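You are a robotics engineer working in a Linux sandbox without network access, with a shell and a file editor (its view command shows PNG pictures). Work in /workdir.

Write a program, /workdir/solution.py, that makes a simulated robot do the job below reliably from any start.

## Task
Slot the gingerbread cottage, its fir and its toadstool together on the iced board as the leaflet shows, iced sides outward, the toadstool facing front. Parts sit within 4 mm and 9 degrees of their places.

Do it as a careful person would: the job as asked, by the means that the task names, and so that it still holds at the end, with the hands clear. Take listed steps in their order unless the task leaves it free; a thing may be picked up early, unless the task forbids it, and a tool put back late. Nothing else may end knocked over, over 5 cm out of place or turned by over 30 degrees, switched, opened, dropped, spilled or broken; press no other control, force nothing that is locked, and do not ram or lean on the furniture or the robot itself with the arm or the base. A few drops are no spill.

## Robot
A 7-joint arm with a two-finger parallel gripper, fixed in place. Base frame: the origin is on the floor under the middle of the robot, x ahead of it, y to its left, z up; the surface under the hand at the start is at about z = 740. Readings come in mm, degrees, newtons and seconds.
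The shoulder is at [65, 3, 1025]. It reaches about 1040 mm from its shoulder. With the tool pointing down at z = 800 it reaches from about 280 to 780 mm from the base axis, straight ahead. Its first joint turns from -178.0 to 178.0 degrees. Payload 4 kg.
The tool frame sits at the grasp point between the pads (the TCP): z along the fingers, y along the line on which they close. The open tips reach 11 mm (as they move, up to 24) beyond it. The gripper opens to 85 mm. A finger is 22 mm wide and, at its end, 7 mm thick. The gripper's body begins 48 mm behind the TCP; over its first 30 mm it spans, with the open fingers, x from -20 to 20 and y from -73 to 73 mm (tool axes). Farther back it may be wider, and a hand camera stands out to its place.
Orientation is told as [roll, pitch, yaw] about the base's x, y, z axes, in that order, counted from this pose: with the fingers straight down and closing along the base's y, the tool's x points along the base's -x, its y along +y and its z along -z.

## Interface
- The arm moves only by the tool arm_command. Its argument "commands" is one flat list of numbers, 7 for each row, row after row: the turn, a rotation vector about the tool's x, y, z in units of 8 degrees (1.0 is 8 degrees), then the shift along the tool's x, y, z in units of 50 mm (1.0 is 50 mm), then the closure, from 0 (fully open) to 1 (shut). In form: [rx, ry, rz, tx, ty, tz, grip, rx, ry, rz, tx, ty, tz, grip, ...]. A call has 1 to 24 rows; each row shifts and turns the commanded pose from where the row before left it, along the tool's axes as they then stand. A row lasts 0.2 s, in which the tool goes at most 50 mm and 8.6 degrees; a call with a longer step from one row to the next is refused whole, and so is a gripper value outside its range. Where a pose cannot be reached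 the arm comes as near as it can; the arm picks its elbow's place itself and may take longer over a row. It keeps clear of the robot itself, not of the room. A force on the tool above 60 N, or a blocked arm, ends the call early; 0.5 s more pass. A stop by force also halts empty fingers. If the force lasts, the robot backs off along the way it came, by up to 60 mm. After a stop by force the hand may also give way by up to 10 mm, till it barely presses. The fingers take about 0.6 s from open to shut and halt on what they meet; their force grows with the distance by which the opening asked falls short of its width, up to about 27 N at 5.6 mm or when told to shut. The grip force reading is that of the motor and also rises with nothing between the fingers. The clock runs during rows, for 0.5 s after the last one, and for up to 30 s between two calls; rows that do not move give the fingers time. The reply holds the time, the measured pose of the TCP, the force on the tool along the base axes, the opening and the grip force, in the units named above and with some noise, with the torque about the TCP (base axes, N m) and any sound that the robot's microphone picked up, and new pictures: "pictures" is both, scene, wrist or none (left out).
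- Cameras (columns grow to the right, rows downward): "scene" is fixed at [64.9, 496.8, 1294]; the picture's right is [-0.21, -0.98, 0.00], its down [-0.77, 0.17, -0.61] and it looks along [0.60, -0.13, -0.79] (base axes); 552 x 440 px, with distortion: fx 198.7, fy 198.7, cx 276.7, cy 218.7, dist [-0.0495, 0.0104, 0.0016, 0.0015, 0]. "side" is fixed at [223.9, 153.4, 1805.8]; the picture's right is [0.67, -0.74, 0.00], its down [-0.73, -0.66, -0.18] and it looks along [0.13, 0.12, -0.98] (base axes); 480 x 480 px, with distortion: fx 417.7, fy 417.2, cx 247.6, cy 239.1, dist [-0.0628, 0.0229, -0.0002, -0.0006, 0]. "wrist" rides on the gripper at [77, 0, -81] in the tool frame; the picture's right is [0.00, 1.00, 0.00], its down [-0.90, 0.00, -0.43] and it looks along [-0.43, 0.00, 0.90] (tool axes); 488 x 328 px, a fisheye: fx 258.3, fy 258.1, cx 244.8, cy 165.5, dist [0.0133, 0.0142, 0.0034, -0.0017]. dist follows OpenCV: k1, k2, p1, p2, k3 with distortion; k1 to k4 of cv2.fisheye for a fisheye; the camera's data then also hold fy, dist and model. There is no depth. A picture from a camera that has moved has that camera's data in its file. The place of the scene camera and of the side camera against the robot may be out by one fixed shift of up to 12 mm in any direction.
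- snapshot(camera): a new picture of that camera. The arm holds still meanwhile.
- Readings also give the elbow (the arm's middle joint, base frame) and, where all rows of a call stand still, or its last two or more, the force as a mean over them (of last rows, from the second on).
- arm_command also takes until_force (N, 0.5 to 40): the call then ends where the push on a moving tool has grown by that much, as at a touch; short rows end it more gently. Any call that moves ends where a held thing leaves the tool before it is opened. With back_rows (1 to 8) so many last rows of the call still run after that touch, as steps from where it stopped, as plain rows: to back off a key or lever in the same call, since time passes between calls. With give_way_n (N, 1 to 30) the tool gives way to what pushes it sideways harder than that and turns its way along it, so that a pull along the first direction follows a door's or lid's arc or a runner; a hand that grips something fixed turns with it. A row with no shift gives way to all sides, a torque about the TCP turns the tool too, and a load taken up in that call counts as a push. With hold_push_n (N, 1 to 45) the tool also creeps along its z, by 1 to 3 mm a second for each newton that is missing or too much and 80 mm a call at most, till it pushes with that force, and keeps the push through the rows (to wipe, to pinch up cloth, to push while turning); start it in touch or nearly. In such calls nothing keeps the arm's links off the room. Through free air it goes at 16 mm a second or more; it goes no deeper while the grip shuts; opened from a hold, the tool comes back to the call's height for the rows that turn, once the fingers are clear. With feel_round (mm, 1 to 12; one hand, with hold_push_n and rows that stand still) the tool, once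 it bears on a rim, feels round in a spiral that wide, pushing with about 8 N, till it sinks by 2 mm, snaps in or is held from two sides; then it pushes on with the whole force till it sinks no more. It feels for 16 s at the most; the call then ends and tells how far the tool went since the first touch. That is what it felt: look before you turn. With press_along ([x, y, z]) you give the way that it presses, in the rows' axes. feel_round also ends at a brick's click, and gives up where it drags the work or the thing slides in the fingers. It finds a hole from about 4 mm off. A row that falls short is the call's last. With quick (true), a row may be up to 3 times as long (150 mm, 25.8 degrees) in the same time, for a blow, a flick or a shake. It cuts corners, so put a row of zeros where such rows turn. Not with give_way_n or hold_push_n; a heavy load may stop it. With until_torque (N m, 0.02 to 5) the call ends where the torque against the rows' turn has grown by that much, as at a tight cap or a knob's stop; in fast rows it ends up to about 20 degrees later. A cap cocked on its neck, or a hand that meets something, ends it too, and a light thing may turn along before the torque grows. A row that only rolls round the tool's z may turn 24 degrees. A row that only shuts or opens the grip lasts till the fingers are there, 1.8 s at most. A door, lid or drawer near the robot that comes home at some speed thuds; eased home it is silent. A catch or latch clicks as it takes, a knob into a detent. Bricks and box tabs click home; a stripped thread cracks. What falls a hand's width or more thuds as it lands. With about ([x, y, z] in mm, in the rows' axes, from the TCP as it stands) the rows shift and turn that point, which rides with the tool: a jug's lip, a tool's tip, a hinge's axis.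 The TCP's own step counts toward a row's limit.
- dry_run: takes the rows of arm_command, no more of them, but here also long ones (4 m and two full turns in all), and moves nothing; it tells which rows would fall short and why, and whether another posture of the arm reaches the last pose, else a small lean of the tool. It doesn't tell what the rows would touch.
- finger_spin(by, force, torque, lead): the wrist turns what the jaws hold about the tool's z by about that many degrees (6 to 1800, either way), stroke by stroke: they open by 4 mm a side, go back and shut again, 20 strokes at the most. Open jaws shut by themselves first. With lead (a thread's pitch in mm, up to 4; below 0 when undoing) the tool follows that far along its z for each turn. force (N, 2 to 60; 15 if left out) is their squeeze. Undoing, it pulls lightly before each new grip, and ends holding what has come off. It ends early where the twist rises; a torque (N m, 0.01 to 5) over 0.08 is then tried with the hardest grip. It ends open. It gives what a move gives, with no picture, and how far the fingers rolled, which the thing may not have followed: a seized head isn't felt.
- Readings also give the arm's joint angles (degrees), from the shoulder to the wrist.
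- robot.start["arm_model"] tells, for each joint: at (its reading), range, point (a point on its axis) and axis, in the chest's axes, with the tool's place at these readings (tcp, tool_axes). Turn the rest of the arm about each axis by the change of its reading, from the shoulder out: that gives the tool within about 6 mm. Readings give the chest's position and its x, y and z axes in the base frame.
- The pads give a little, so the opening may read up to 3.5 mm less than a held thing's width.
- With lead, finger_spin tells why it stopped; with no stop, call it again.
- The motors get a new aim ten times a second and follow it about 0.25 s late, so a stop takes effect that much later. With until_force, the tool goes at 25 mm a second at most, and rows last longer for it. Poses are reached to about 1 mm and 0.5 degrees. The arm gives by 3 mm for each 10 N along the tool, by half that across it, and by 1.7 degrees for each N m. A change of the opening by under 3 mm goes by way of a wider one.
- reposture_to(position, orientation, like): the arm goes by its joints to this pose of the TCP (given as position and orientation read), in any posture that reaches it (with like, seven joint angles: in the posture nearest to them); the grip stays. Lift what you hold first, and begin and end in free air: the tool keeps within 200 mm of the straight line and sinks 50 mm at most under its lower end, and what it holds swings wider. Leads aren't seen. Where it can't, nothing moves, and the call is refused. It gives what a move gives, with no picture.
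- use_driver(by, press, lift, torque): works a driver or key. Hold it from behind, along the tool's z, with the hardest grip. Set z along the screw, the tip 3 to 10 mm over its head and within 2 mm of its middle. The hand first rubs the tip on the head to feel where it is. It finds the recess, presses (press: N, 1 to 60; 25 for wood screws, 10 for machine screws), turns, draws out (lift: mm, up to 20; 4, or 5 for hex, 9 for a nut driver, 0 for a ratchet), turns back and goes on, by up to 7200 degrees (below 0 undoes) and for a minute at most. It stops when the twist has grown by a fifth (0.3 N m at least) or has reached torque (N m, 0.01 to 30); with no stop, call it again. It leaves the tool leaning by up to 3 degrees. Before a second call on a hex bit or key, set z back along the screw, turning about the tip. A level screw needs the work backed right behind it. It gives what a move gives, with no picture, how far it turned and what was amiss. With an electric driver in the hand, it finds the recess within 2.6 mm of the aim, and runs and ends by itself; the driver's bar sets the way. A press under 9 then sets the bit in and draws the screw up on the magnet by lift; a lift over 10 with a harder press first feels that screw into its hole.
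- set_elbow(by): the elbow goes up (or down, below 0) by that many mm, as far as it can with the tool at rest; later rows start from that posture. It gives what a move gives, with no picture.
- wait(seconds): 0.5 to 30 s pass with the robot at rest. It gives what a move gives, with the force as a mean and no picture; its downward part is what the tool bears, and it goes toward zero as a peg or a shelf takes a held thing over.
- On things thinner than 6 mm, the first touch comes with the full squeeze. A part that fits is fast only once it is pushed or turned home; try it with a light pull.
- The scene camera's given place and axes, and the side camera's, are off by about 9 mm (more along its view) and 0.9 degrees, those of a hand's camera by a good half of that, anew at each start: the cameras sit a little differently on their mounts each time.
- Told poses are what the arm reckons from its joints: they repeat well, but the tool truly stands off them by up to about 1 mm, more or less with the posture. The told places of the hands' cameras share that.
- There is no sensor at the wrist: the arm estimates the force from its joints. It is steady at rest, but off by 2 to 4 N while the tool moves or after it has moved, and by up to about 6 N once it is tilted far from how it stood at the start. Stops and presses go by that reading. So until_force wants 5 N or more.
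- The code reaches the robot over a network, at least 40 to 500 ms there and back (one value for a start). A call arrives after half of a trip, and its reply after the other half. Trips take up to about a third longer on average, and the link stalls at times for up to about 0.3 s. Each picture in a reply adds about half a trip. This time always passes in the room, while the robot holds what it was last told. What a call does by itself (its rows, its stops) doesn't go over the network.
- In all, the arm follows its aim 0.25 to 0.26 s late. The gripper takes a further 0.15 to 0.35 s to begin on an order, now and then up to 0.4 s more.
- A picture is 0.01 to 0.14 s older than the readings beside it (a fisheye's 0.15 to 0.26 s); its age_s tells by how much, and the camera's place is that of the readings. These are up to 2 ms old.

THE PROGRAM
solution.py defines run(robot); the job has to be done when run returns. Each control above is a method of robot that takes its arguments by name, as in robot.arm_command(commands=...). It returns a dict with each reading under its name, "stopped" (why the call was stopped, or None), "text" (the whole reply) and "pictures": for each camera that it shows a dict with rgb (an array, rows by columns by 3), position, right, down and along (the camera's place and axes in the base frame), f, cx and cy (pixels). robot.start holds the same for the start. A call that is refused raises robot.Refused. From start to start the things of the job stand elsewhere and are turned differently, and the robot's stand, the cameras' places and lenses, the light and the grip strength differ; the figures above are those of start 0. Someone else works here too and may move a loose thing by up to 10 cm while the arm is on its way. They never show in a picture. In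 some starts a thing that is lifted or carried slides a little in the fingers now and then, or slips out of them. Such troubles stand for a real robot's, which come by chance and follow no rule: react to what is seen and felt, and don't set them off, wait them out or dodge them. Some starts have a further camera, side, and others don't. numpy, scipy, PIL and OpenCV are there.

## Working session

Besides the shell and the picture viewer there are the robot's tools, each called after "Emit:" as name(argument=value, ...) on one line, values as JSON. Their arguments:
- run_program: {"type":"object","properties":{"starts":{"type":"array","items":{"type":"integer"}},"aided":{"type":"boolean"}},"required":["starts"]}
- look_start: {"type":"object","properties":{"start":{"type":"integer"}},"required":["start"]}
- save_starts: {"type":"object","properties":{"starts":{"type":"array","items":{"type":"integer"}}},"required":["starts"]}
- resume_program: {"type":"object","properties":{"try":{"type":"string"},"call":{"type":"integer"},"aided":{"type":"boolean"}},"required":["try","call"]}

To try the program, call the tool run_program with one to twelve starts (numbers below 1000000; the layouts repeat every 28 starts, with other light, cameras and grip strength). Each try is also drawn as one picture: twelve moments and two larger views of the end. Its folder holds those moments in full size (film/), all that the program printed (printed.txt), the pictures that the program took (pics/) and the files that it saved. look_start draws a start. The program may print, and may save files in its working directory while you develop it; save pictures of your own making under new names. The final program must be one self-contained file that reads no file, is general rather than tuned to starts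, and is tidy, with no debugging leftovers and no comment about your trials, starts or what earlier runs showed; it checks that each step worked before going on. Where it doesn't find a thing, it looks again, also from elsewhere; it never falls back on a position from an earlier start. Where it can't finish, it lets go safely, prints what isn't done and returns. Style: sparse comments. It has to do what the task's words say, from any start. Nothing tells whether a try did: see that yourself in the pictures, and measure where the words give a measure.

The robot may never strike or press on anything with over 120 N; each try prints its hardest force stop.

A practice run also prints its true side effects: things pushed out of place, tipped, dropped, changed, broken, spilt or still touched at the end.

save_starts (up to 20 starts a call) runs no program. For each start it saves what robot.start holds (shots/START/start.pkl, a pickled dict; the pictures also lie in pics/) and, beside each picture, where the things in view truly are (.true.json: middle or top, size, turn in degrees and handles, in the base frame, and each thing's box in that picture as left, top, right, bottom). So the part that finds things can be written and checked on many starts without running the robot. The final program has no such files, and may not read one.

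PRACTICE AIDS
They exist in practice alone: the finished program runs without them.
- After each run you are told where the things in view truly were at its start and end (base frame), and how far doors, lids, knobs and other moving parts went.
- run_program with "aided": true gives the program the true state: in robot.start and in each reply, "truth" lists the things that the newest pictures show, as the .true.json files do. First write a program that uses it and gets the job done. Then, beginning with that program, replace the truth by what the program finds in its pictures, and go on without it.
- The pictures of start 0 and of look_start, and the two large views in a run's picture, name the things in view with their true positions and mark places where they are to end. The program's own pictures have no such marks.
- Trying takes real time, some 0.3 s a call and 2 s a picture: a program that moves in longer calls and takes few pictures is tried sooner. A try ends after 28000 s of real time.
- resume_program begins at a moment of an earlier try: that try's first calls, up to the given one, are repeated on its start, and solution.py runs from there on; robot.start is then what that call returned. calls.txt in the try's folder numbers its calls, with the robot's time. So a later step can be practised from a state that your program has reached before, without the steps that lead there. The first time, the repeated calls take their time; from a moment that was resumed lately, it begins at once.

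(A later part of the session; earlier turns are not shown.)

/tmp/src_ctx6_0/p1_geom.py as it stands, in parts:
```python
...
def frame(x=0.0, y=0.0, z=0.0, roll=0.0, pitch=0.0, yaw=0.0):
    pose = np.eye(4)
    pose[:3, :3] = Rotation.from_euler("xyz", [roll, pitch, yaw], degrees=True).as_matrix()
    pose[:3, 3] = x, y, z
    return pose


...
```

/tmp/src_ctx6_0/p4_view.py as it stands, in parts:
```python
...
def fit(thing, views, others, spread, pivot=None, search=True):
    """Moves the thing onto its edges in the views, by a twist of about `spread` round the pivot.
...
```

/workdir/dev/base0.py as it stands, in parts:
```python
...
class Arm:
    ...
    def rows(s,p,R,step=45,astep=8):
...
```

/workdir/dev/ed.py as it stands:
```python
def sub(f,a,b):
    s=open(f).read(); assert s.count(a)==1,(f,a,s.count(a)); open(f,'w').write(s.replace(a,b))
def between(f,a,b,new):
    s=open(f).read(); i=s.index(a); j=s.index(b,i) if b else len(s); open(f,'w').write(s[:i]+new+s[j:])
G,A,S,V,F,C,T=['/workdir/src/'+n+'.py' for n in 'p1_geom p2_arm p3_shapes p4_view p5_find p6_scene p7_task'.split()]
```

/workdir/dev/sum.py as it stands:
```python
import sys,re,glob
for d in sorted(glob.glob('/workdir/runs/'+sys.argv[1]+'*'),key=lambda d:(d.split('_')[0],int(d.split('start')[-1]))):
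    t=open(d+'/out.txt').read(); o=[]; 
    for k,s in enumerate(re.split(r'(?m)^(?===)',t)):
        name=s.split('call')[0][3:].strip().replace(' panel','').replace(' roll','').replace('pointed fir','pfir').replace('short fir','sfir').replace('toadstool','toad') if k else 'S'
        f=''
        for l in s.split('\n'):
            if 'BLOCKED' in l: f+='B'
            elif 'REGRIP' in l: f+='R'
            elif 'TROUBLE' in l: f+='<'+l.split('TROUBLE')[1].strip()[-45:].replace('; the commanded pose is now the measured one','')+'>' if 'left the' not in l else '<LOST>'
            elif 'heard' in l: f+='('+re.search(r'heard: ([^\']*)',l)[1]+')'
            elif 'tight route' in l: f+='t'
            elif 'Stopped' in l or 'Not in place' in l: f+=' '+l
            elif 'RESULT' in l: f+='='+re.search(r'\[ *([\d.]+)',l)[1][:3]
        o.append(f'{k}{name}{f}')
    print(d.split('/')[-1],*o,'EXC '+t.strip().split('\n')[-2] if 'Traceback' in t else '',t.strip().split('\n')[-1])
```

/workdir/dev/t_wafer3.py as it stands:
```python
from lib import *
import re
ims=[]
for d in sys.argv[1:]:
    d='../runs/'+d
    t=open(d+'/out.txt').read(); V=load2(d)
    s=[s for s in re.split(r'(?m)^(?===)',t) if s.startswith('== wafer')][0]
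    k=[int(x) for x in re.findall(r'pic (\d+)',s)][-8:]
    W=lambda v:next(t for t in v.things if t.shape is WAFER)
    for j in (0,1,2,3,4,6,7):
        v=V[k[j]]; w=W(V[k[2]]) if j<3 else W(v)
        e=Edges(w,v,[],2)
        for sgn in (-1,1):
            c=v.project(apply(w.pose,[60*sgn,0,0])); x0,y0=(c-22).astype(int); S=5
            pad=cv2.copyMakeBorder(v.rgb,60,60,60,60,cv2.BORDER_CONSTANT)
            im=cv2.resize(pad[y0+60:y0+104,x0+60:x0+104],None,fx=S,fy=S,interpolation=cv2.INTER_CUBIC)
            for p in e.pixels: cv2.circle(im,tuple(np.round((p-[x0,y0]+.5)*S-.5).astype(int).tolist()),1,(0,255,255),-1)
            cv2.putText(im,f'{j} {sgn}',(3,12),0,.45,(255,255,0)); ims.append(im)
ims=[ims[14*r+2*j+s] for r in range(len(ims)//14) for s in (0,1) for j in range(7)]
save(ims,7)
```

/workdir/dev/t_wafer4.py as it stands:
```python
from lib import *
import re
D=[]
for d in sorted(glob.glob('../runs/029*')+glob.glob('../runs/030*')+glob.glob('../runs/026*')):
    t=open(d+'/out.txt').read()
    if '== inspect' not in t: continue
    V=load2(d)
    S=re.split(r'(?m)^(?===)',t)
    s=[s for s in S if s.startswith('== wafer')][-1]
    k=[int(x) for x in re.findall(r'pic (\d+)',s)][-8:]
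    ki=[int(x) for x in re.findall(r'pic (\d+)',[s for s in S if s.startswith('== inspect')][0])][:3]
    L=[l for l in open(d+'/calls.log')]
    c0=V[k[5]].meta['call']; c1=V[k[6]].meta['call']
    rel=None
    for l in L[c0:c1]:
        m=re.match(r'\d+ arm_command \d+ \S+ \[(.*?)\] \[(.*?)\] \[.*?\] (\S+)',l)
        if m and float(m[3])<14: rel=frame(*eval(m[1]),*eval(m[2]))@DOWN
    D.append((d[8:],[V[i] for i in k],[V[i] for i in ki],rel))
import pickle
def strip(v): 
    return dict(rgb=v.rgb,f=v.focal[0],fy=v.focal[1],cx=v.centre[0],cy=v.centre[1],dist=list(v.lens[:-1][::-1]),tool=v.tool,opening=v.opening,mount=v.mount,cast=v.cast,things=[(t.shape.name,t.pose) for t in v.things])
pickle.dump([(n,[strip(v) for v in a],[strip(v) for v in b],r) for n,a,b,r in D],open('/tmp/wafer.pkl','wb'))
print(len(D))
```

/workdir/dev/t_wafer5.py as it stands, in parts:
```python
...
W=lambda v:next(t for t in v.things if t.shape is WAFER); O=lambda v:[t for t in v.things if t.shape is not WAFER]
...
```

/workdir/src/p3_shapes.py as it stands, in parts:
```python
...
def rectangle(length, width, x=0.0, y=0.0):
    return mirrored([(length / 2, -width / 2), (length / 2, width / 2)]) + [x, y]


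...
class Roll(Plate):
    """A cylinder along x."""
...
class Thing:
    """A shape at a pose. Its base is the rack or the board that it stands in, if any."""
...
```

Emit:
run_program(starts=[94,98,102,104,106,107,108,109,110,111,112,113])

```text
start 94: the program ran to its end; ended at 771 s after 411 calls; force stops 0; side effects: none; picture: runs/031_start94/film.png
truly, at the start (base frame, mm): iced cottage board middle [247.0, 530.0, 748.0], turned -146.0 degrees; gingerbread wall middle [100.0, 667.0, 785.0], turned -45.0 degrees; gingerbread gable middle [170.0, 738.0, 799.0], turned -45.0 degrees; gingerbread roof panel middle [343.0, 342.0, 751.0], turned 8.0 degrees; gingerbread wall middle [135.0, 703.0, 785.0], turned -45.0 degrees; gingerbread gable middle [206.0, 774.0, 799.0], turned -45.0 degrees; gingerbread roof panel middle [472.0, 437.0, 751.0], turned 129.0 degrees; wafer roll middle [441.0, 129.0, 746.0], turned -50.0 degrees; toadstool biscuit middle [572.0, 304.0, 779.0], turned -76.0 degrees; short fir biscuit middle [621.0, 316.0, 787.0], turned -76.0 degrees; pointed fir biscuit middle [669.0, 329.0, 795.0], turned -76.0 degrees
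truly, at the end (base frame, mm): iced cottage board middle [247.0, 530.0, 748.0], turned -146.0 degrees; gingerbread wall middle [252.0, 532.0, 781.0], turned -56.0 degrees; gingerbread gable middle [261.0, 588.0, 805.0], turned -145.0 degrees; gingerbread roof panel middle [252.0, 534.0, 838.0], turned 35.0 degrees; gingerbread wall middle [317.0, 578.0, 781.0], turned 124.0 degrees; gingerbread gable middle [307.0, 522.0, 805.0], turned 35.0 degrees; gingerbread roof panel middle [315.0, 576.0, 838.0], turned 35.0 degrees; wafer roll middle [285.0, 554.0, 863.0], turned 125.0 degrees; toadstool biscuit middle [148.0, 523.0, 775.0], turned -146.0 degrees; short fir biscuit middle [196.0, 453.0, 783.0], turned 34.0 degrees; pointed fir biscuit middle [196.0, 453.0, 801.0], turned -56.0 degrees; long biscuit rack middle [153.0, 721.0, 750.0], turned -45.0 degrees; cottage leaflet middle [465.0, 714.0, 873.0], turned -46.0 degrees

start 98: the program ran to its end; ended at 846 s after 411 calls; force stops 0; side effects: none; picture: runs/031_start98/film.png
truly, at the start (base frame, mm): iced cottage board middle [314.0, 413.0, 748.0], turned 71.0 degrees; gingerbread wall middle [141.0, 546.0, 785.0], turned -20.0 degrees; gingerbread gable middle [175.0, 640.0, 799.0], turned -20.0 degrees; gingerbread roof panel middle [400.0, 198.0, 751.0], turned -16.0 degrees; gingerbread wall middle [158.0, 593.0, 785.0], turned -20.0 degrees; gingerbread gable middle [192.0, 687.0, 799.0], turned -20.0 degrees; gingerbread roof panel middle [514.0, 295.0, 751.0], turned -150.0 degrees; wafer roll middle [606.0, 70.0, 746.0], turned 41.0 degrees; toadstool biscuit middle [555.0, 124.0, 779.0], turned -47.0 degrees; short fir biscuit middle [592.0, 158.0, 787.0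], turned -47.0 degrees; pointed fir biscuit middle [628.0, 192.0, 795.0], turned -47.0 degrees; cottage leaflet middle [513.0, 598.0, 873.0], turned -45.0 degrees; long biscuit rack middle [167.0, 616.0, 750.0], turned -20.0 degrees
truly, at the end (base frame, mm): iced cottage board middle [314.0, 413.0, 748.0], turned 71.0 degrees; gingerbread wall middle [286.0, 332.0, 781.0], turned -18.0 degrees; gingerbread gable middle [262.0, 383.0, 805.0], turned -109.0 degrees; gingerbread roof panel middle [287.0, 335.0, 838.0], turned 71.0 degrees; gingerbread wall middle [312.0, 408.0, 781.0], turned 162.0 degrees; gingerbread gable middle [337.0, 357.0, 805.0], turned 71.0 degrees; gingerbread roof panel middle [311.0, 407.0, 838.0], turned -109.0 degrees; wafer roll middle [301.0, 370.0, 863.0], turned 161.0 degrees; toadstool biscuit middle [389.0, 478.0, 775.0], turned 71.0 degrees; short fir biscuit middle [308.0, 504.0, 783.0], turned 73.0 degrees; pointed fir biscuit middle [308.0, 504.0, 801.0], turned 161.0 degrees; long biscuit rack middle [167.0, 616.0, 750.0], turned -20.0 degrees; cottage leaflet middle [513.0, 598.0, 873.0], turned -45.0 degrees

start 102: the program ran to its end; ended at 891 s after 447 calls; force stops 0; side effects: none; picture: runs/031_start102/film.png
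truly, at the start (base frame, mm): iced cottage board middle [323.0, 361.0, 748.0], turned 50.0 degrees; gingerbread wall middle [126.0, 579.0, 785.0], turned -53.0 degrees; gingerbread gable middle [206.0, 639.0, 799.0], turned -53.0 degrees; gingerbread roof panel middle [406.0, 146.0, 751.0], turned -34.0 degrees; gingerbread wall middle [166.0, 609.0, 785.0], turned -53.0 degrees; gingerbread gable middle [246.0, 669.0, 799.0], turned -53.0 degrees; gingerbread roof panel middle [729.0, 261.0, 751.0], turned 44.0 degrees; wafer roll middle [561.0, -26.0, 746.0], turned -70.0 degrees; toadstool biscuit middle [595.0, 93.0, 779.0], turned -45.0 degrees; short fir biscuit middle [631.0, 129.0, 787.0], turned -45.0 degrees; pointed fir biscuit middle [666.0, 164.0, 795.0], turned -45.0 degrees; short biscuit rack middle [613.0, 111.0, 750.0], turned -45.0 degrees; upper fountain column middle [719.0, -136.0, 779.0], turned -45.0 degrees
truly, at the end (base frame, mm): iced cottage board middle [323.0, 361.0, 748.0], turned 50.0 degrees; gingerbread wall middle [267.0, 296.0, 781.0], turned -40.0 degrees; gingerbread gable middle [263.0, 352.0, 805.0], turned -130.0 degrees; gingerbread roof panel middle [269.0, 297.0, 838.0], turned 50.0 degrees; gingerbread wall middle [319.0, 357.0, 781.0], turned 140.0 degrees; gingerbread gable middle [324.0, 301.0, 805.0], turned 50.0 degrees; gingerbread roof panel middle [318.0, 356.0, 838.0], turned 50.0 degrees; wafer roll middle [295.0, 325.0, 863.0], turned 140.0 degrees; toadstool biscuit middle [416.0, 394.0, 775.0], turned 50.0 degrees; short fir biscuit middle [351.0, 448.0, 783.0], turned 49.0 degrees; pointed fir biscuit middle [351.0, 449.0, 801.0], turned 140.0 degrees; cottage leaflet middle [549.0, 511.0, 873.0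], turned -41.0 degrees; long biscuit rack middle [186.0, 624.0, 750.0], turned -53.0 degrees

start 104: the program ran to its end; ended at 619 s after 384 calls; force stops 0; side effects: none; picture: runs/031_start104/film.png
truly, at the start (base frame, mm): iced cottage board middle [235.0, 459.0, 748.0], turned 30.0 degrees; gingerbread wall middle [1.0, 583.0, 785.0], turned -49.0 degrees; gingerbread gable middle [76.0, 648.0, 799.0], turned -49.0 degrees; gingerbread roof panel middle [343.0, 250.0, 751.0], turned -137.0 degrees; gingerbread wall middle [38.0, 615.0, 785.0], turned -49.0 degrees; gingerbread gable middle [114.0, 681.0, 799.0], turned -49.0 degrees; gingerbread roof panel middle [499.0, 295.0, 751.0], turned -64.0 degrees; wafer roll middle [442.0, 425.0, 746.0], turned 40.0 degrees; toadstool biscuit middle [594.0, 191.0, 779.0], turned -31.0 degrees; short fir biscuit middle [620.0, 234.0, 787.0], turned -31.0 degrees; pointed fir biscuit middle [645.0, 276.0, 795.0], turned -31.0 degrees; cottage leaflet middle [478.0, 633.0, 873.0], turned -45.0 degrees; long biscuit rack middle [57.0, 632.0, 750.0], turned -49.0 degrees
truly, at the end (base frame, mm): iced cottage board middle [235.0, 459.0, 748.0], turned 30.0 degrees; gingerbread wall middle [161.0, 415.0, 781.0], turned -60.0 degrees; gingerbread gable middle [176.0, 470.0, 805.0], turned -150.0 degrees; gingerbread roof panel middle [163.0, 416.0, 838.0], turned -150.0 degrees; gingerbread wall middle [231.0, 456.0, 781.0], turned 120.0 degrees; gingerbread gable middle [216.0, 401.0, 805.0], turned 30.0 degrees; gingerbread roof panel middle [229.0, 455.0, 838.0], turned 30.0 degrees; wafer roll middle [197.0, 435.0, 863.0], turned 120.0 degrees; toadstool biscuit middle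 [334.0, 459.0, 775.0], turned 30.0 degrees; short fir biscuit middle [291.0, 533.0, 783.0], turned 30.0 degrees; pointed fir biscuit middle [291.0, 532.0, 801.0], turned 120.0 degrees; long biscuit rack middle [57.0, 632.0, 750.0], turned -49.0 degrees; cottage leaflet middle [478.0, 633.0, 873.0], turned -45.0 degrees

start 106: the program ran to its end; ended at 967 s after 554 calls; force stops 0; side effects: none; picture: runs/031_start106/film.png
truly, at the start (base frame, mm): iced cottage board middle [373.0, 500.0, 748.0], turned -117.0 degrees; gingerbread wall middle [155.0, 626.0, 785.0], turned -26.0 degrees; gingerbread gable middle [199.0, 716.0, 799.0], turned -26.0 degrees; gingerbread roof panel middle [446.0, 255.0, 751.0], turned -164.0 degrees; gingerbread wall middle [177.0, 671.0, 785.0], turned -26.0 degrees; gingerbread gable middle [221.0, 761.0, 799.0], turned -26.0 degrees; gingerbread roof panel middle [560.0, 357.0, 751.0], turned -65.0 degrees; wafer roll middle [491.0, 465.0, 746.0], turned 49.0 degrees; toadstool biscuit middle [640.0, 258.0, 779.0], turned -43.0 degrees; short fir biscuit middle [674.0, 295.0, 787.0], turned -43.0 degrees; pointed fir biscuit middle [708.0, 332.0, 795.0], turned -43.0 degrees; short biscuit rack middle [657.0, 277.0, 750.0], turned -43.0 degrees
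truly, at the end (base frame, mm): iced cottage board middle [373.0, 500.0, 748.0], turned -117.0 degrees; gingerbread wall middle [411.0, 576.0, 781.0], turned 153.0 degrees; gingerbread gable middle [429.0, 523.0, 805.0], turned 63.0 degrees; gingerbread roof panel middle [376.0, 507.0, 838.0], turned -117.0 degrees; gingerbread wall middle [375.0, 505.0, 781.0], turned -27.0 degrees; gingerbread gable middle [357.0, 559.0, 805.0], turned -117.0 degrees; gingerbread roof panel middle [410.0, 575.0, 838.0], turned 63.0 degrees; wafer roll middle [396.0, 540.0, 863.0], turned 153.0 degrees; toadstool biscuit middle [289.0, 447.0, 775.0], turned -117.0 degrees; short fir biscuit middle [366.0, 409.0, 783.0], turned 63.0 degrees; pointed fir biscuit middle [366.0, 410.0, 801.0], turned -27.0 degrees; cottage leaflet middle [549.0, 704.0, 873.0], turned -45.0 degrees; long biscuit rack middle [188.0, 693.0, 750.0], turned -26.0 degrees

start 107: the program ran to its end; ended at 803 s after 454 calls; force stops 0; side effects: none; picture: runs/031_start107/film.png
truly, at the start (base frame, mm): iced cottage board middle [354.0, 493.0, 748.0], turned 48.0 degrees; gingerbread wall middle [229.0, 594.0, 785.0], turned -14.0 degrees; gingerbread gable middle [253.0, 691.0, 799.0], turned -14.0 degrees; gingerbread roof panel middle [486.0, 307.0, 751.0], turned -42.0 degrees; gingerbread wall middle [241.0, 643.0, 785.0], turned -14.0 degrees; gingerbread gable middle [265.0, 740.0, 799.0], turned -14.0 degrees; gingerbread roof panel middle [600.0, 410.0, 751.0], turned -129.0 degrees; wafer roll middle [735.0, 296.0, 746.0], turned 129.0 degrees; toadstool biscuit middle [571.0, 152.0, 779.0], turned -59.0 degrees; short fir biscuit middle [614.0, 178.0,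 787.0], turned -59.0 degrees; pointed fir biscuit middle [657.0, 204.0, 795.0], turned -59.0 degrees; short biscuit rack middle [592.0, 165.0, 750.0], turned -59.0 degrees
truly, at the end (base frame, mm): iced cottage board middle [354.0, 493.0, 748.0], turned 48.0 degrees; gingerbread wall middle [297.0, 430.0, 781.0], turned -42.0 degrees; gingerbread gable middle [295.0, 487.0, 805.0], turned -132.0 degrees; gingerbread roof panel middle [299.0, 432.0, 838.0], turned -132.0 degrees; gingerbread wall middle [351.0, 489.0, 781.0], turned 138.0 degrees; gingerbread gable middle [354.0, 434.0, 805.0], turned 48.0 degrees; gingerbread roof panel middle [350.0, 488.0, 838.0], turned -132.0 degrees; wafer roll middle [324.0, 461.0, 863.0], turned 138.0 degrees; toadstool biscuit middle [449.0, 522.0, 775.0], turned 48.0 degrees; short fir biscuit middle [386.0, 580.0, 783.0], turned 48.0 degrees; pointed fir biscuit middle [386.0, 580.0, 801.0], turned 138.0 degrees; long biscuit rack middle [247.0, 667.0, 750.0], turned -14.0 degrees; cottage leaflet middle [559.0, 682.0, 873.0], turned -46.0 degrees

start 108: the program ran to its end; ended at 745 s after 399 calls; force stops 0; side effects: none; picture: runs/031_start108/film.png
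truly, at the start (base frame, mm): iced cottage board middle [191.0, 483.0, 748.0], turned 12.0 degrees; gingerbread wall middle [-40.0, 661.0, 785.0], turned -67.0 degrees; gingerbread gable middle [52.0, 699.0, 799.0], turned -67.0 degrees; gingerbread roof panel middle [309.0, 242.0, 751.0], turned 54.0 degrees; gingerbread wall middle [6.0, 680.0, 785.0], turned -67.0 degrees; gingerbread gable middle [98.0, 718.0, 799.0], turned -67.0 degrees; gingerbread roof panel middle [492.0, 454.0, 751.0], turned -95.0 degrees; wafer roll middle [244.0, 379.0, 746.0], turned -1.0 degrees; toadstool biscuit middle [407.0, 171.0, 779.0], turned -43.0 degrees; short fir biscuit middle [441.0, 207.0, 787.0], turned -43.0 degrees; pointed fir biscuit middle [476.0, 244.0, 795.0], turned -43.0 degrees; long biscuit rack middle [29.0, 689.0, 750.0], turned -67.0 degrees
truly, at the end (base frame, mm): iced cottage board middle [191.0, 483.0, 748.0], turned 12.0 degrees; gingerbread wall middle [108.0, 465.0, 781.0], turned -79.0 degrees; gingerbread gable middle [155.0, 434.0, 806.0], turned 12.0 degrees; gingerbread roof panel middle [184.0, 482.0, 838.0], turned 12.0 degrees; gingerbread wall middle [186.0, 481.0, 781.0], turned 102.0 degrees; gingerbread gable middle [139.0, 513.0, 805.0], turned -168.0 degrees; gingerbread roof panel middle [109.0, 466.0, 838.0], turned 12.0 degrees; wafer roll middle [146.0, 474.0, 863.0], turned -78.0 degrees; toadstool biscuit middle [284.0, 452.0, 775.0], turned 12.0 degrees; short fir biscuit middle [266.0, 534.0, 783.0], turned 12.0 degrees; pointed fir biscuit middle [267.0, 534.0, 801.0], turned -78.0 degrees; long biscuit rack middle [29.0, 689.0, 750.0], turned -67.0 degrees; cottage leaflet middle [335.0, 746.0, 873.0], turned -47.0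 degrees

start 109: the program ran to its end; ended at 977 s after 555 calls; force stops 0; side effects: none; picture: runs/031_start109/film.png
truly, at the start (base frame, mm): iced cottage board middle [558.0, 122.0, 748.0], turned -143.0 degrees; gingerbread wall middle [525.0, 404.0, 785.0], turned -94.0 degrees; gingerbread gable middle [625.0, 396.0, 799.0], turned -94.0 degrees; gingerbread roof panel middle [493.0, -161.0, 751.0], turned -2.0 degrees; gingerbread wall middle [575.0, 400.0, 785.0], turned -94.0 degrees; gingerbread gable middle [675.0, 392.0, 799.0], turned -94.0 degrees; gingerbread roof panel middle [625.0, -107.0, 751.0], turned -112.0 degrees; wafer roll middle [505.0, -356.0, 746.0], turned 141.0 degrees; toadstool biscuit middle [615.0, -288.0, 779.0], turned -96.0 degrees; short fir biscuit middle [664.0, -293.0, 787.0], turned -96.0 degrees; pointed fir biscuit middle [714.0, -297.0, 795.0], turned -96.0 degrees; short biscuit rack middle [639.0, -290.0, 750.0], turned -96.0 degrees; upper fountain column middle [462.0, -505.0, 779.0], turned -90.0 degrees; lower fountain column middle [447.0, -590.0, 787.0], turned -90.0 degrees
truly, at the end (base frame, mm): iced cottage board middle [558.0, 122.0, 748.0], turned -143.0 degrees; gingerbread wall middle [626.0, 173.0, 781.0], turned 127.0 degrees; gingerbread gable middle [569.0, 180.0, 805.0], turned -142.0 degrees; gingerbread roof panel middle [563.0, 126.0, 838.0], turned 37.0 degrees; gingerbread wall middle [562.0, 124.0, 781.0], turned -52.0 degrees; gingerbread gable middle [618.0, 117.0, 805.0], turned 37.0 degrees; gingerbread roof panel middle [623.0, 172.0, 838.0], turned 37.0 degrees; wafer roll middle [592.0, 150.0, 863.0], turned 127.0 degrees; toadstool biscuit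 middle [459.0, 109.0, 775.0], turned -143.0 degrees; short fir biscuit middle [511.0, 42.0, 783.0], turned 38.0 degrees; pointed fir biscuit middle [511.0, 41.0, 801.0], turned -53.0 degrees; cottage leaflet middle [829.0, 103.0, 873.0], turned -90.0 degrees; long biscuit rack middle [600.0, 398.0, 750.0], turned -94.0 degrees

start 110: the program ran to its end; ended at 709 s after 404 calls; force stops 0; side effects: none; picture: runs/031_start110/film.png
truly, at the start (base frame, mm): iced cottage board middle [305.0, 484.0, 748.0], turned -104.0 degrees; gingerbread wall middle [87.0, 661.0, 785.0], turned -49.0 degrees; gingerbread gable middle [162.0, 726.0, 799.0], turned -49.0 degrees; gingerbread roof panel middle [439.0, 234.0, 751.0], turned -150.0 degrees; gingerbread wall middle [125.0, 694.0, 785.0], turned -49.0 degrees; gingerbread gable middle [200.0, 759.0, 799.0], turned -49.0 degrees; gingerbread roof panel middle [514.0, 388.0, 751.0], turned -64.0 degrees; wafer roll middle [442.0, 406.0, 746.0], turned -139.0 degrees; toadstool biscuit middle [592.0, 173.0, 779.0], turned -51.0 degrees; short fir biscuit middle [631.0, 205.0, 787.0], turned -51.0 degrees; pointed fir biscuit middle [670.0, 236.0, 795.0], turned -51.0 degrees
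truly, at the end (base frame, mm): iced cottage board middle [305.0, 484.0, 748.0], turned -104.0 degrees; gingerbread wall middle [325.0, 567.0, 781.0], turned 166.0 degrees; gingerbread gable middle [355.0, 518.0, 805.0], turned 76.0 degrees; gingerbread roof panel middle [306.0, 491.0, 838.0], turned -104.0 degrees; gingerbread wall middle [306.0, 489.0, 781.0], turned -14.0 degrees; gingerbread gable middle [277.0, 537.0, 805.0], turned -104.0 degrees; gingerbread roof panel middle [325.0, 565.0, 839.0], turned 76.0 degrees; wafer roll middle [314.0, 528.0, 863.0], turned 166.0 degrees; toadstool biscuit middle [236.0, 414.0, 775.0], turned -104.0 degrees; short fir biscuit middle [319.0, 393.0, 783.0], turned -104.0 degrees; pointed fir biscuit middle [318.0, 393.0, 801.0], turned -14.0 degrees; cottage leaflet middle [513.0, 669.0, 873.0], turned -45.0 degrees; long biscuit rack middle [144.0, 710.0, 750.0], turned -49.0 degrees

start 111: the program ran to its end; ended at 754 s after 449 calls; force stops 0; side effects: none; picture: runs/031_start111/film.png
truly, at the start (base frame, mm): iced cottage board middle [312.0, 426.0, 748.0], turned -38.0 degrees; gingerbread wall middle [54.0, 482.0, 785.0], turned -16.0 degrees; gingerbread gable middle [83.0, 578.0, 799.0], turned -16.0 degrees; gingerbread roof panel middle [404.0, 195.0, 751.0], turned 22.0 degrees; gingerbread wall middle [68.0, 530.0, 785.0], turned -16.0 degrees; gingerbread gable middle [97.0, 626.0, 799.0], turned -16.0 degrees; gingerbread roof panel middle [567.0, 320.0, 751.0], turned -43.0 degrees; wafer roll middle [399.0, 392.0, 762.0], turned 39.0 degrees; toadstool biscuit middle [647.0, 202.0, 779.0], turned -79.0 degrees; short fir biscuit middle [696.0, 211.0, 787.0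], turned -79.0 degrees; pointed fir biscuit middle [745.0, 221.0, 795.0], turned -79.0 degrees; cottage leaflet middle [444.0, 617.0, 873.0], turned -44.0 degrees; long biscuit rack middle [76.0, 554.0, 750.0], turned -16.0 degrees
truly, at the end (base frame, mm): iced cottage board middle [312.0, 426.0, 748.0], turned -38.0 degrees; gingerbread wall middle [245.0, 478.0, 781.0], turned -128.0 degrees; gingerbread gable middle [252.0, 422.0, 806.0], turned -38.0 degrees; gingerbread roof panel middle [306.0, 429.0, 838.0], turned -39.0 degrees; gingerbread wall middle [308.0, 428.0, 781.0], turned 52.0 degrees; gingerbread gable middle [302.0, 484.0, 805.0], turned 142.0 degrees; gingerbread roof panel middle [247.0, 477.0, 838.0], turned 141.0 degrees; wafer roll middle [276.0, 453.0, 863.0], turned -129.0 degrees; toadstool biscuit middle [349.0, 334.0, 775.0], turned -38.0 degrees; short fir biscuit middle [401.0, 400.0, 783.0], turned -38.0 degrees; pointed fir biscuit middle [401.0, 401.0, 801.0], turned -128.0 degrees; cottage leaflet middle [444.0, 617.0, 873.0], turned -44.0 degrees; long biscuit rack middle [76.0, 554.0, 750.0], turned -16.0 degrees

start 112: the program ran to its end; ended at 883 s after 464 calls; force stops 0; side effects: none; picture: runs/031_start112/film.png
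truly, at the start (base frame, mm): iced cottage board middle [338.0, 379.0, 748.0], turned 125.0 degrees; gingerbread wall middle [61.0, 431.0, 785.0], turned -37.0 degrees; gingerbread gable middle [122.0, 511.0, 799.0], turned -37.0 degrees; gingerbread roof panel middle [448.0, 199.0, 751.0], turned -36.0 degrees; gingerbread wall middle [91.0, 471.0, 785.0], turned -37.0 degrees; gingerbread gable middle [152.0, 551.0, 799.0], turned -37.0 degrees; gingerbread roof panel middle [569.0, 288.0, 751.0], turned -41.0 degrees; wafer roll middle [560.0, 80.0, 746.0], turned 67.0 degrees; toadstool biscuit middle [682.0, 96.0, 779.0], turned -61.0 degrees; short fir biscuit middle [725.0, 121.0, 787.0], turned -61.0 degrees; pointed fir biscuit middle [769.0, 145.0, 795.0], turned -61.0 degrees; long biscuit rack middle [107.0, 491.0, 750.0], turned -37.0 degrees
truly, at the end (base frame, mm): iced cottage board middle [338.0, 379.0, 748.0], turned 125.0 degrees; gingerbread wall middle [340.0, 374.0, 781.0], turned -145.0 degrees; gingerbread gable middle [396.0, 366.0, 805.0], turned 125.0 degrees; gingerbread roof panel middle [342.0, 373.0, 838.0], turned 126.0 degrees; gingerbread wall middle [387.0, 309.0, 781.0], turned 35.0 degrees; gingerbread gable middle [331.0, 319.0, 805.0], turned -55.0 degrees; gingerbread roof panel middle [386.0, 311.0, 839.0], turned -54.0 degrees; wafer roll middle [363.0, 342.0, 863.0], turned 36.0 degrees; toadstool biscuit middle [330.0, 477.0, 775.0], turned 126.0 degrees; short fir biscuit middle [261.0, 428.0, 783.0], turned -55.0 degrees; pointed fir biscuit middle [261.0, 429.0, 801.0], turned 36.0 degrees; long biscuit rack middle [107.0, 491.0, 750.0], turned -37.0 degrees; cottage leaflet middle [549.0, 563.0, 873.0], turned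 -45.0 degrees

start 113: the program ran to its end; ended at 818 s after 411 calls; force stops 0; side effects: none; picture: runs/031_start113/film.png
truly, at the start (base frame, mm): iced cottage board middle [363.0, 440.0, 748.0], turned -155.0 degrees; gingerbread wall middle [74.0, 512.0, 785.0], turned -21.0 degrees; gingerbread gable middle [110.0, 605.0, 799.0], turned -21.0 degrees; gingerbread roof panel middle [466.0, 212.0, 751.0], turned -63.0 degrees; gingerbread wall middle [92.0, 559.0, 785.0], turned -21.0 degrees; gingerbread gable middle [128.0, 652.0, 799.0], turned -21.0 degrees; gingerbread roof panel middle [576.0, 331.0, 751.0], turned -66.0 degrees; wafer roll middle [423.0, 433.0, 762.0], turned -156.0 degrees; toadstool biscuit middle [688.0, 189.0, 779.0], turned -30.0 degrees; short fir biscuit middle [713.0, 233.0, 787.0], turned -30.0 degrees; pointed fir biscuit middle [738.0, 276.0, 795.0], turned -30.0 degrees; long biscuit rack middle [101.0, 582.0, 750.0], turned -21.0 degrees
truly, at the end (base frame, mm): iced cottage board middle [363.0, 440.0, 748.0], turned -155.0 degrees; gingerbread wall middle [440.0, 476.0, 781.0], turned 115.0 degrees; gingerbread gable middle [420.0, 423.0, 805.0], turned 25.0 degrees; gingerbread roof panel middle [438.0, 476.0, 838.0], turned 25.0 degrees; gingerbread wall middle [367.0, 443.0, 781.0], turned -65.0 degrees; gingerbread gable middle [386.0, 495.0, 805.0], turned -155.0 degrees; gingerbread roof panel middle [369.0, 443.0, 838.0], turned -155.0 degrees; wafer roll middle [404.0, 458.0, 863.0], turned -65.0 degrees; toadstool biscuit middle [264.0, 449.0, 775.0], turned -155.0 degrees; short fir biscuit middle [301.0, 373.0, 783.0], turned 25.0 degrees; pointed fir biscuit middle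 [300.0, 373.0, 801.0], turned 115.0 degrees; cottage leaflet middle [565.0, 615.0, 873.0], turned -45.0 degrees; long biscuit rack middle [101.0, 582.0, 750.0], turned -21.0 degrees
```

```bash
cd /workdir; python dev/sum.py 031; python - <<'E'
import numpy as np
for n,b,a,w in ((94,(247,530),-146,(285,554)),(98,(314,413),71,(301,370)),(102,(323,361),50,(295,325)),(104,(235,459),30,(197,435)),(106,(373,500),-117,(396,540)),(107,(354,493),48,(324,461)),(108,(191,483),12,(146,474)),(109,(558,122),-143,(592,150)),(110,(305,484),-104,(314,528)),(111,(312,426),-38,(276,453)),(112,(338,379),125,(363,342)),(113,(363,440),-155,(404,458))):
    c,s=np.cos(np.radians(a)),np.sin(np.radians(a)); d=np.array(w)-b
    print(n,round(d@[c,s]+45,1),round(d@[-s,c],1))
E
for s in 98 106 109 110; do echo "#### $s"; awk '/^== wafer/,/^== short/' runs/031_start$s/out.txt | grep -v "find stray\|\[pic"; done
```

```text
031_start94 0S 1wall=0.6 2wall=1. 3gable=0.8 4gable=0.4 5roof=0.6 6roof=0.9 7wafer=1.7 8sfir=0.7 9pfir=0.9 10toadBR=1. 11inspect=0.8=0.7=0.6=0.5=1.0=0.3=1.3=0.9=1.2=1.2  cpu 63 pics 125
031_start98 0S 1wall=1.3 2wall=1.3 3gable=1.9 4gable=1.5 5roof=1.5 6roof=1.0 7wafer=1.6 8sfir=1.0 9pfir=2.1 10toad=1.8 11inspect=1.4=1.1=0.8=2.2=1.4=1.1=2.7=1.5=1.9=1.8  cpu 61 pics 122
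031_start102 0S 1wall=0.6 2wall=0.6 3gable=1.0 4gable=1.1 5roof=0.6 6roof=0.5 7wafer=2.6 8sfir=1.1 9pfir=0.8 10toadBR=1.3 11inspect=0.5=0.8=1.=1.0=0.5=0.6=2.3=0.5=0.6=0.9  cpu 61 pics 124
031_start104 0S 1wall=0.5 2wall=0.3 3gable=0.5 4gable=1.1 5roof=0.5 6roof=0.5 7wafer=1.5 8sfir=0.4 9pfir=0.2 10toad=0.9 11inspect=0.6=0.7=0.4=0.9=1.1=1.2=1.4=0.8=0.5=1.0  cpu 59 pics 120
031_start106 0S 1wallBRBRBRBRBRBR=1.3 2wall=1.1 3gable=1.6 4gable=1.0 5roof=0.8 6roof=0.9 7wafer=3.1 8sfir=1.1 9pfir=1.1 10toad=1.5 11inspect=1.6=1.4=1.3=1.1=0.4=0.5=2.5=1.3=0.7=1.5  cpu 67 pics 145
031_start107 0S 1wall=0.9 2wallBR=0.4 3gable=0.5 4gable=0.7 5roof=0.6 6roof=0.2 7wafer=4.4<the wafer roll does not sit in its place> 8wafer=1.1 9sfir=0.7 10pfir=0.4 11toad=0.8 12inspect=0.5=0.6=0.6=0.7=0.3=0.2=0.8=0.7=0.7=0.7  cpu 64 pics 132
031_start108 0S 1wall=0.4 2wall=0.9 3gable=0.9 4gable=1.1 5roof=0.7 6roof=0.6 7wafer=0.6 8sfir=1.2 9pfir=1.0 10toad=0.9 11inspect=1.0=0.4=0.9=0.8=1.5=1.0=1.0=1.1=0.7=1.2  cpu 62 pics 120
031_start109 0S 1wall=0.3 2wall=0.6 3gable=0.7 4gable<the gable is nowhere to be seen> 5gable<the gable is nowhere to be seen> 6gable<the gable is nowhere to be seen> 7gable<the gable is nowhere to be seen> 8gable=1.1 9roof=0.2 10roof=1.5 11wafer=2.3 12sfir<the short fir has moved> 13sfir<the short fir has moved> 14sfir=1.4 15pfir=1.2 16toad=1.5 17inspect=0.6=0.4=0.8=1.1=0.0=0.8=1.7=1.5=1.0=1.6  cpu 105 pics 190
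031_start110 0S 1wall=0.9 2wall=0.6 3gable=1.1 4gable=0.9 5roof=1. 6roof=1.1 7wafer=1.6 8sfir=0.9 9pfir=1. 10toad=1.1 11inspect=0.9=0.7=0.8=0.8=0.6=1.0=1.5=0.9=0.6=1.0  cpu 62 pics 120
031_start111 0S 1aside 2wall=0.8 3wall=0.4 4gable=0.7 5gable=1.0 6roof=1.4 7roof=0.8 8wafer=0.8 9sfirBR=0.5 10pfir=0.6 11toadBR=1.4 12inspect=0.6=0.2=0.8=0.8=1.8=0.7=1.4=0.9=0.3=1.7  cpu 68 pics 140
031_start112 0S 1wall=0.5 2wall=0.7 3gable=0.3 4gable=0.4 5roof=0.9 6roof=0.8 7wafer=1.0 8sfirBRBR=0.8 9pfir=1.3 10toad=1.1 11inspect=0.6=1.2=0.6=0.6=1.3=1.1=1.2=0.6=0.8=1.0  cpu 64 pics 134
031_start113 0S 1aside 2wall=0.4 3wall=0.3 4gable=1.1 5gable=0.8 6roof=1.1 7roof=0.8 8wafer=1.5 9sfir=0.5 10pfir=0.7 11toad=0.7 12inspect=1.2=0.6=1.0=0.6=0.6=0.3=1.2=0.7=1.1=1.0  cpu 65 pics 126
94 0.1 1.4
98 0.1 -1.7
102 -0.6 -1.7
104 0.1 -1.8
106 -1.1 2.3
107 1.1 0.9
108 -0.9 0.6
109 1.0 -1.9
110 0.1 -1.9
111 0.0 -0.9
112 0.4 0.7
113 0.2 1.0
#### 98
== wafer roll call 256
   plan 2.8 pick [  7. 551. 766.  34.  -0.   1.] put [ 57. 441. 883. 104.  -0.   0.]
      refit wafer roll 1 0.97 [ 0.11 -0.04  0.24  0.    0.66 -0.14]
      refit wafer roll 3 0.93 [ 0.07 -0.01 -0.15 -0.   -0.36  0.17]
      settle 1 [ 0.59 -0.55 -0.44]
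      squeeze 11.4 12.4 2.2 3.5
      base board 0.95 [ 0.14 -0.62  0.02 -0.02 -0.03  0.03]
      gauge 0.93 [ 2.56  0.09 -0.58 -0.43 -0.26 -0.21] 12.4 2.7
      base board 0.9 [ 0.04  0.41  0.13 -0.04 -0.07 -0.  ]
      settle 3 [ 0.78 -0.39 -1.1 ]
      base board 0.96 [-0.45  0.54  0.21  0.   -0.08 -0.  ]
      refit wafer roll 2 0.99 [-1.58 -0.08 -0.32  0.    0.23 -0.15]
   RESULT wafer roll [1.61 0.27] [-1.58 -0.08 -0.32  0.    0.23 -0.15]
== short fir call 283
#### 106
== wafer roll call 412
   plan 22.5 pick [ 47. 648. 767.   3.   6.   1.] put [ 60. 636. 884.  93.  -0.   6.]
      refit wafer roll 1 0.96 [ 0.05  0.32  0.05 -0.   -0.11  0.03]
      refit wafer roll 3 0.93 [-0.09 -0.12 -0.26 -0.    0.08 -0.07]
      settle 0 [-0.15 -0.09  0.49]
      squeeze 11.4 12.5 1.7 1.6
      squeeze 11.4 12.5 2.5 3.0
      base board 0.92 [ 0.32 -0.05 -0.05  0.02 -0.01  0.13]
      gauge 0.85 [ 3.09 -0.   -0.6   0.01 -1.2  -0.06] 12.5 2.3
      base board 0.89 [-0.21  0.38 -0.12  0.06  0.05  0.03]
      settle 2 [ 0.06 -0.46  0.89]
      base board 0.95 [ 0.06 -0.22  0.09 -0.01 -0.04 -0.16]
      refit wafer roll 2 0.98 [ 3.09 -0.05 -0.23  0.    0.04  0.18]
   RESULT wafer roll [3.1  0.18] [ 3.09 -0.05 -0.23  0.    0.04  0.18]
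== short fir call 440
#### 109
== wafer roll call 412
   plan 1.7 pick [-39. 570. 766.   0.   0.   0.] put [ 16. 555. 883. -68.  -0.   0.]
      refit wafer roll 1 0.96 [ 0.    0.89 -0.01 -0.    0.2  -0.21]
      refit wafer roll 3 0.81 [-0.08 -0.56  0.39 -0.   -0.02  0.16]
      settle 0 [-0.54  0.19 -0.42]
      squeeze 11.4 12.4 2.6 3.1
      base board 0.92 [0.43 0.23 0.01 0.   0.   0.02]
      gauge 0.93 [ 0.87  0.13 -0.55 -0.53 -0.12  0.12] 12.4 2.2
      base board 0.88 [-0.37 -0.32 -0.11 -0.03  0.06  0.02]
      settle 4 [-0.67 -0.15  0.17]
      base board 0.95 [ 0.25  0.14 -0.05 -0.01 -0.02 -0.04]
      refit wafer roll 2 0.99 [-2.34 -0.15  0.18 -0.    0.03  0.09]
   RESULT wafer roll [2.35 0.09] [-2.34 -0.15  0.18 -0.    0.03  0.09]
== short fir call 439
#### 110
== wafer roll call 260
   plan 1.9 pick [ 47. 558. 766.  -6.   0.   0.] put [ 64. 587. 883. -78.  -0.   0.]
      refit wafer roll 1 0.99 [-0.11 -0.06  0.22 -0.    0.29  0.03]
      refit wafer roll 3 0.98 [ 0.07  0.02 -0.12 -0.   -0.22 -0.02]
      settle 2 [-0.39 -0.59 -0.8 ]
      squeeze 11.4 12.3 3.0 3.1
      base board 0.9 [ 0.03 -0.23 -0.04 -0.   -0.    0.05]
      gauge 0.93 [ 1.49  0.   -0.9   0.01 -0.26 -0.05] 12.0 3.8
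      base board 0.92 [-0.03  0.22  0.07 -0.01 -0.02 -0.04]
      settle 2 [-0.1   0.27 -0.94]
      base board 0.96 [ 0.05 -0.15 -0.08  0.01  0.01 -0.03]
      refit wafer roll 2 0.99 [-1.56 -0.56  0.04  0.    0.04  0.09]
   RESULT wafer roll [1.65 0.09] [-1.56 -0.56  0.04  0.    0.04  0.09]
== short fir call 287
```

```bash
cd /workdir/dev; export OMP_NUM_THREADS=1; sed -i 's/for j in (0,1,2,3,4,6,7)/for j in (0,2,3,4,5,6,7)/' t_wafer3.py; python t_wafer3.py 031_start106 031_start107 031_start109
```

```text
(no output)
```

View /tmp/m.png

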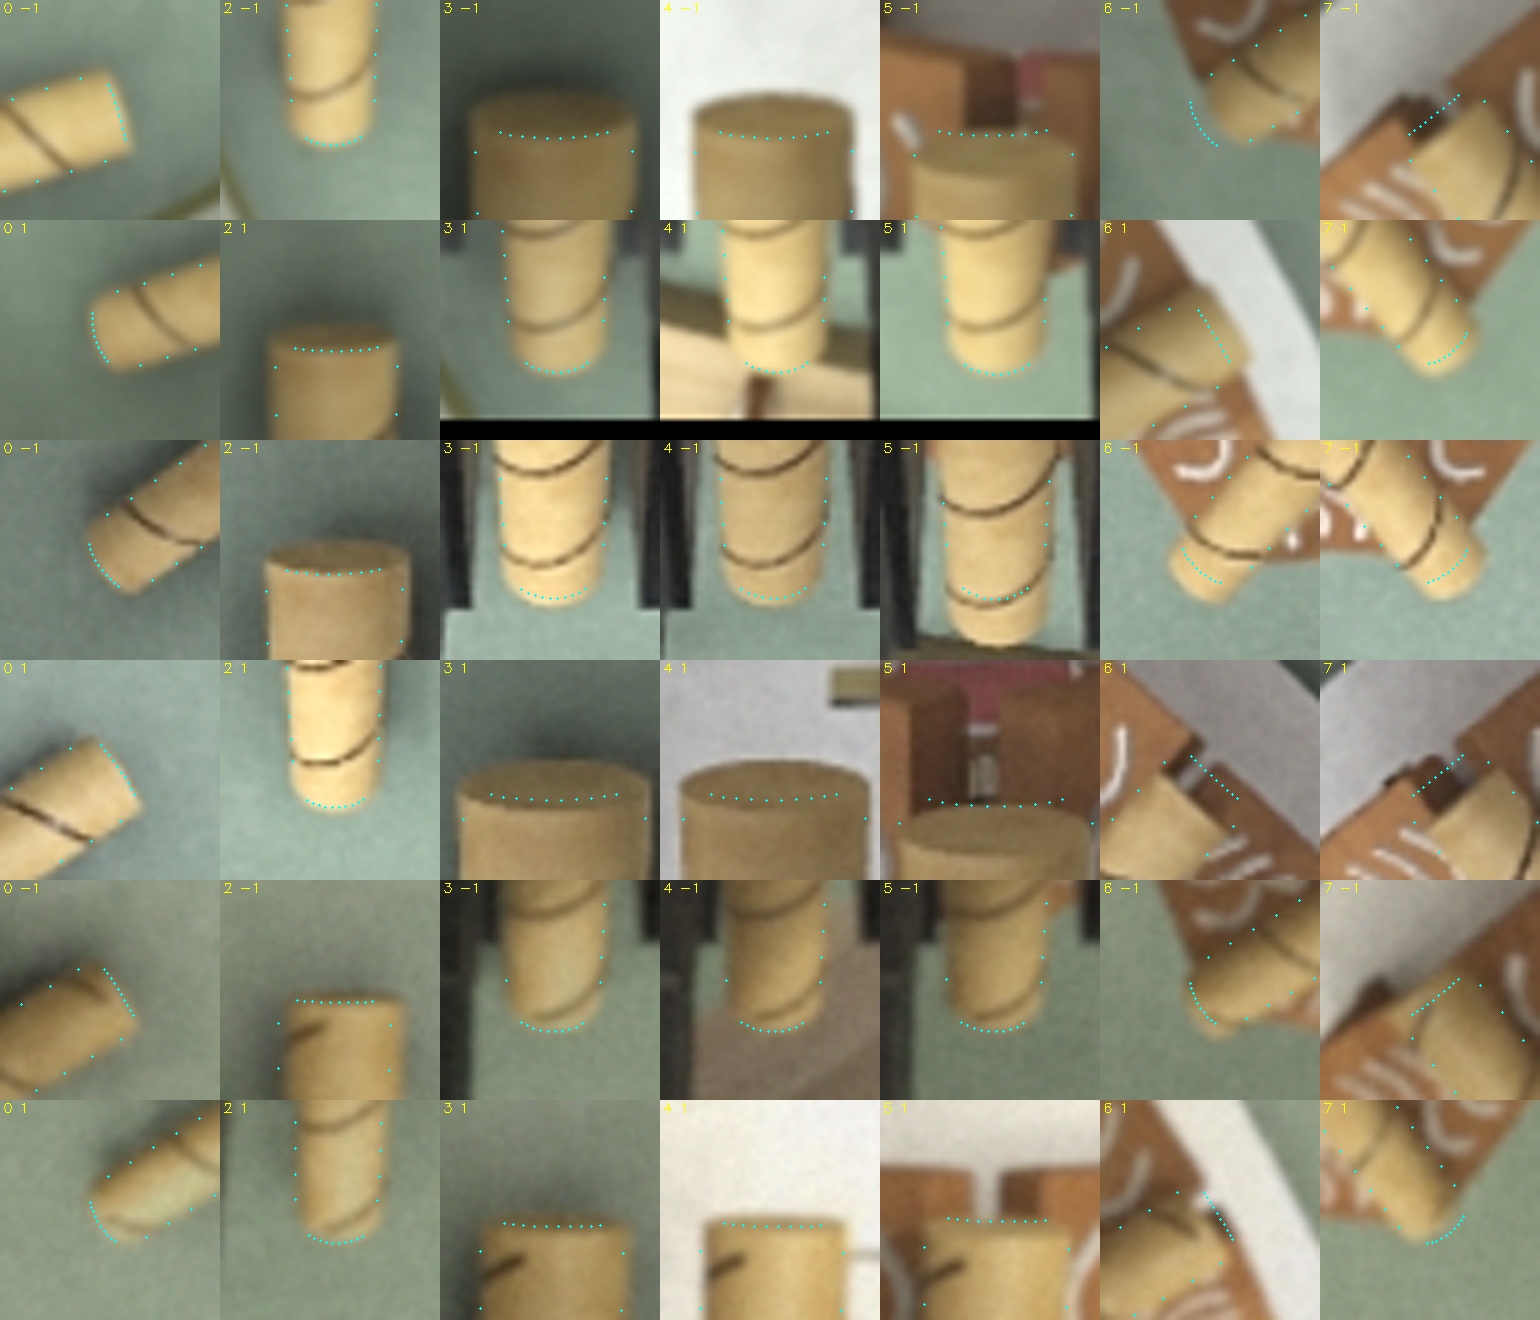

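```bash
cd /workdir; export OMP_NUM_THREADS=1; PYTHONPATH=dev python - <<'E'
from ed import *
between(S,'''        for s, a in itertools.product((-1, 1), np.linspace(-0.7''','''        return [np.array(column)''','''        rims = [(s, facing) for s in (-1, 1)] + [(s, -facing) for s in (-1, 1) if s * eye[0] > half]
        for (s, rim), a in itertools.product(rims, np.linspace(-0.7, 0.7, 10)):
            point = s * half * axis + radius * (np.cos(a) * rim + np.sin(a) * side)
            along = np.cos(a) * side - np.sin(a) * rim
            rows.append((point, along, np.sign(s * np.cross(along, eye - point)[0])))
''')
E
cd dev; sed -i "s#glob.glob('../runs/026\*'))#glob.glob('../runs/026*')+glob.glob('../runs/031*'))#; s#s.startswith('== wafer')\]\[-1\]#s.startswith('== wafer') and 'RESULT' in s][0]#" t_wafer4.py; python t_wafer4.py
cat > t_wafer7.py <<'E'
from t_wafer5 import *
for L,R in ((120,6),(120.3,6.15)):
    sh=Roll('w',rectangle(L,2*R),(-R,R),colour='wafer'); rows=[]
    for n,a,b,rel in D:
        t=Thing(sh,W(a[2]).pose); m0=fit(t,a[:3],O(a[0]),[3,3,2,0,2,2])
        grip=inv(t.pose)@a[3].tool; g0=inv(grip)[:3,3]; row=[m0]; ms=[]
        for k in (3,4,5):
            h=Thing(sh,a[k].tool@inv(grip)); row.append(fit(h,[a[k]],O(a[k]),[4,.5,1.5,3,5,5],grip@frame(z=14))); ms.append((inv(a[k].tool)@h.pose)[0,3]-g0[0])
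        r=Thing(sh,W(a[6]).pose); fit(r,a[6:],O(a[6]),[20,.5,.5,0,.4,.4]); g3=(inv(rel)@r.pose)[:3,3]
        r=Thing(sh,W(a[6]).pose); fit(r,b,O(b[0]),[10,.5,.5,0,.4,.4]); g4=(inv(rel)@r.pose)[:3,3]
        rows.append(row+ms+[g3[0]-g0[0],g4[0]-g0[0]])
        if L==120 and (n.startswith('031') or abs(np.array(rows[-1][4:])).max()>1): print('%-13s'%n,np.array(rows[-1]))
    print(L,R,'\n',np.mean(rows,0),'\n',np.std(rows,0),'\n',abs(np.array(rows)).max(0))
E
python t_wafer7.py
```

```text
38
029_start77   [ 0.92  0.94  0.92  0.81  0.23  0.21  3.29  0.21 -0.01]
030_start100  [0.89 0.94 0.84 0.9  1.07 1.19 1.2  0.76 1.  ]
030_start102  [ 0.95  0.93  0.8   0.71  0.12  0.07  4.17 -0.24 -0.5 ]
030_start103  [0.93 0.98 0.97 0.68 0.12 0.09 3.65 0.06 0.22]
030_start105  [ 0.92  0.73  0.79  0.85 -1.36  0.03  0.07  0.06 -0.2 ]
030_start97   [ 0.93  0.91  0.82  0.61 -0.18 -0.14  3.2  -0.15  0.31]
030_start98   [ 0.89  0.94  0.82  0.64  0.05  0.26  2.91 -0.35  0.06]
031_start102  [0.9  0.96 0.93 0.94 0.28 0.22 0.38 0.07 0.08]
031_start104  [0.89 1.   0.98 0.94 0.41 0.3  0.31 0.43 0.22]
031_start106  [ 0.94  0.88  0.91  0.83  0.41  0.29  0.7  -0.13 -0.12]
031_start107  [ 0.99  0.96  0.87  0.88 -0.54 -0.61 -0.59 -0.39  4.74]
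031_start108  [ 0.9   1.    1.    1.   -0.26 -0.24 -0.32 -0.22  0.18]
031_start109  [ 0.78  0.96  0.77  0.81 -0.35  0.84  4.33 -0.62 -0.23]
031_start110  [ 0.94  0.98  0.94  0.94  0.15  0.12  0.16  0.21 -0.05]
031_start111  [ 0.9   0.98  0.96  0.91 -0.05 -0.23 -0.1   0.1   0.8 ]
031_start112  [ 0.87  0.96  0.89  0.9  -0.29 -0.35 -0.31 -0.08 -0.08]
031_start113  [ 0.89  0.96  0.8   0.84 -0.1   1.03  4.02 -0.3   0.46]
031_start94   [ 0.9   0.96  0.92  0.91  0.02 -0.04  0.12 -0.27 -0.13]
031_start98   [ 0.94  0.85  0.92  0.86  0.28  0.17  0.5   0.37 -0.35]
120 6 
 [ 0.91  0.94  0.86  0.87 -0.01  0.1   0.75  0.02  0.19] 
 [0.05 0.05 0.07 0.09 0.4  0.36 1.44 0.29 0.82] 
 [1.   1.   1.   1.   1.36 1.19 4.33 0.76 4.74]
120.3 6.15 
 [ 0.9   0.95  0.87  0.88 -0.24 -0.12  0.57  0.06  0.21] 
 [0.05 0.04 0.07 0.08 0.36 0.27 1.44 0.29 0.8 ] 
 [1.   1.   1.   0.99 1.46 0.85 4.23 0.58 4.76]
```

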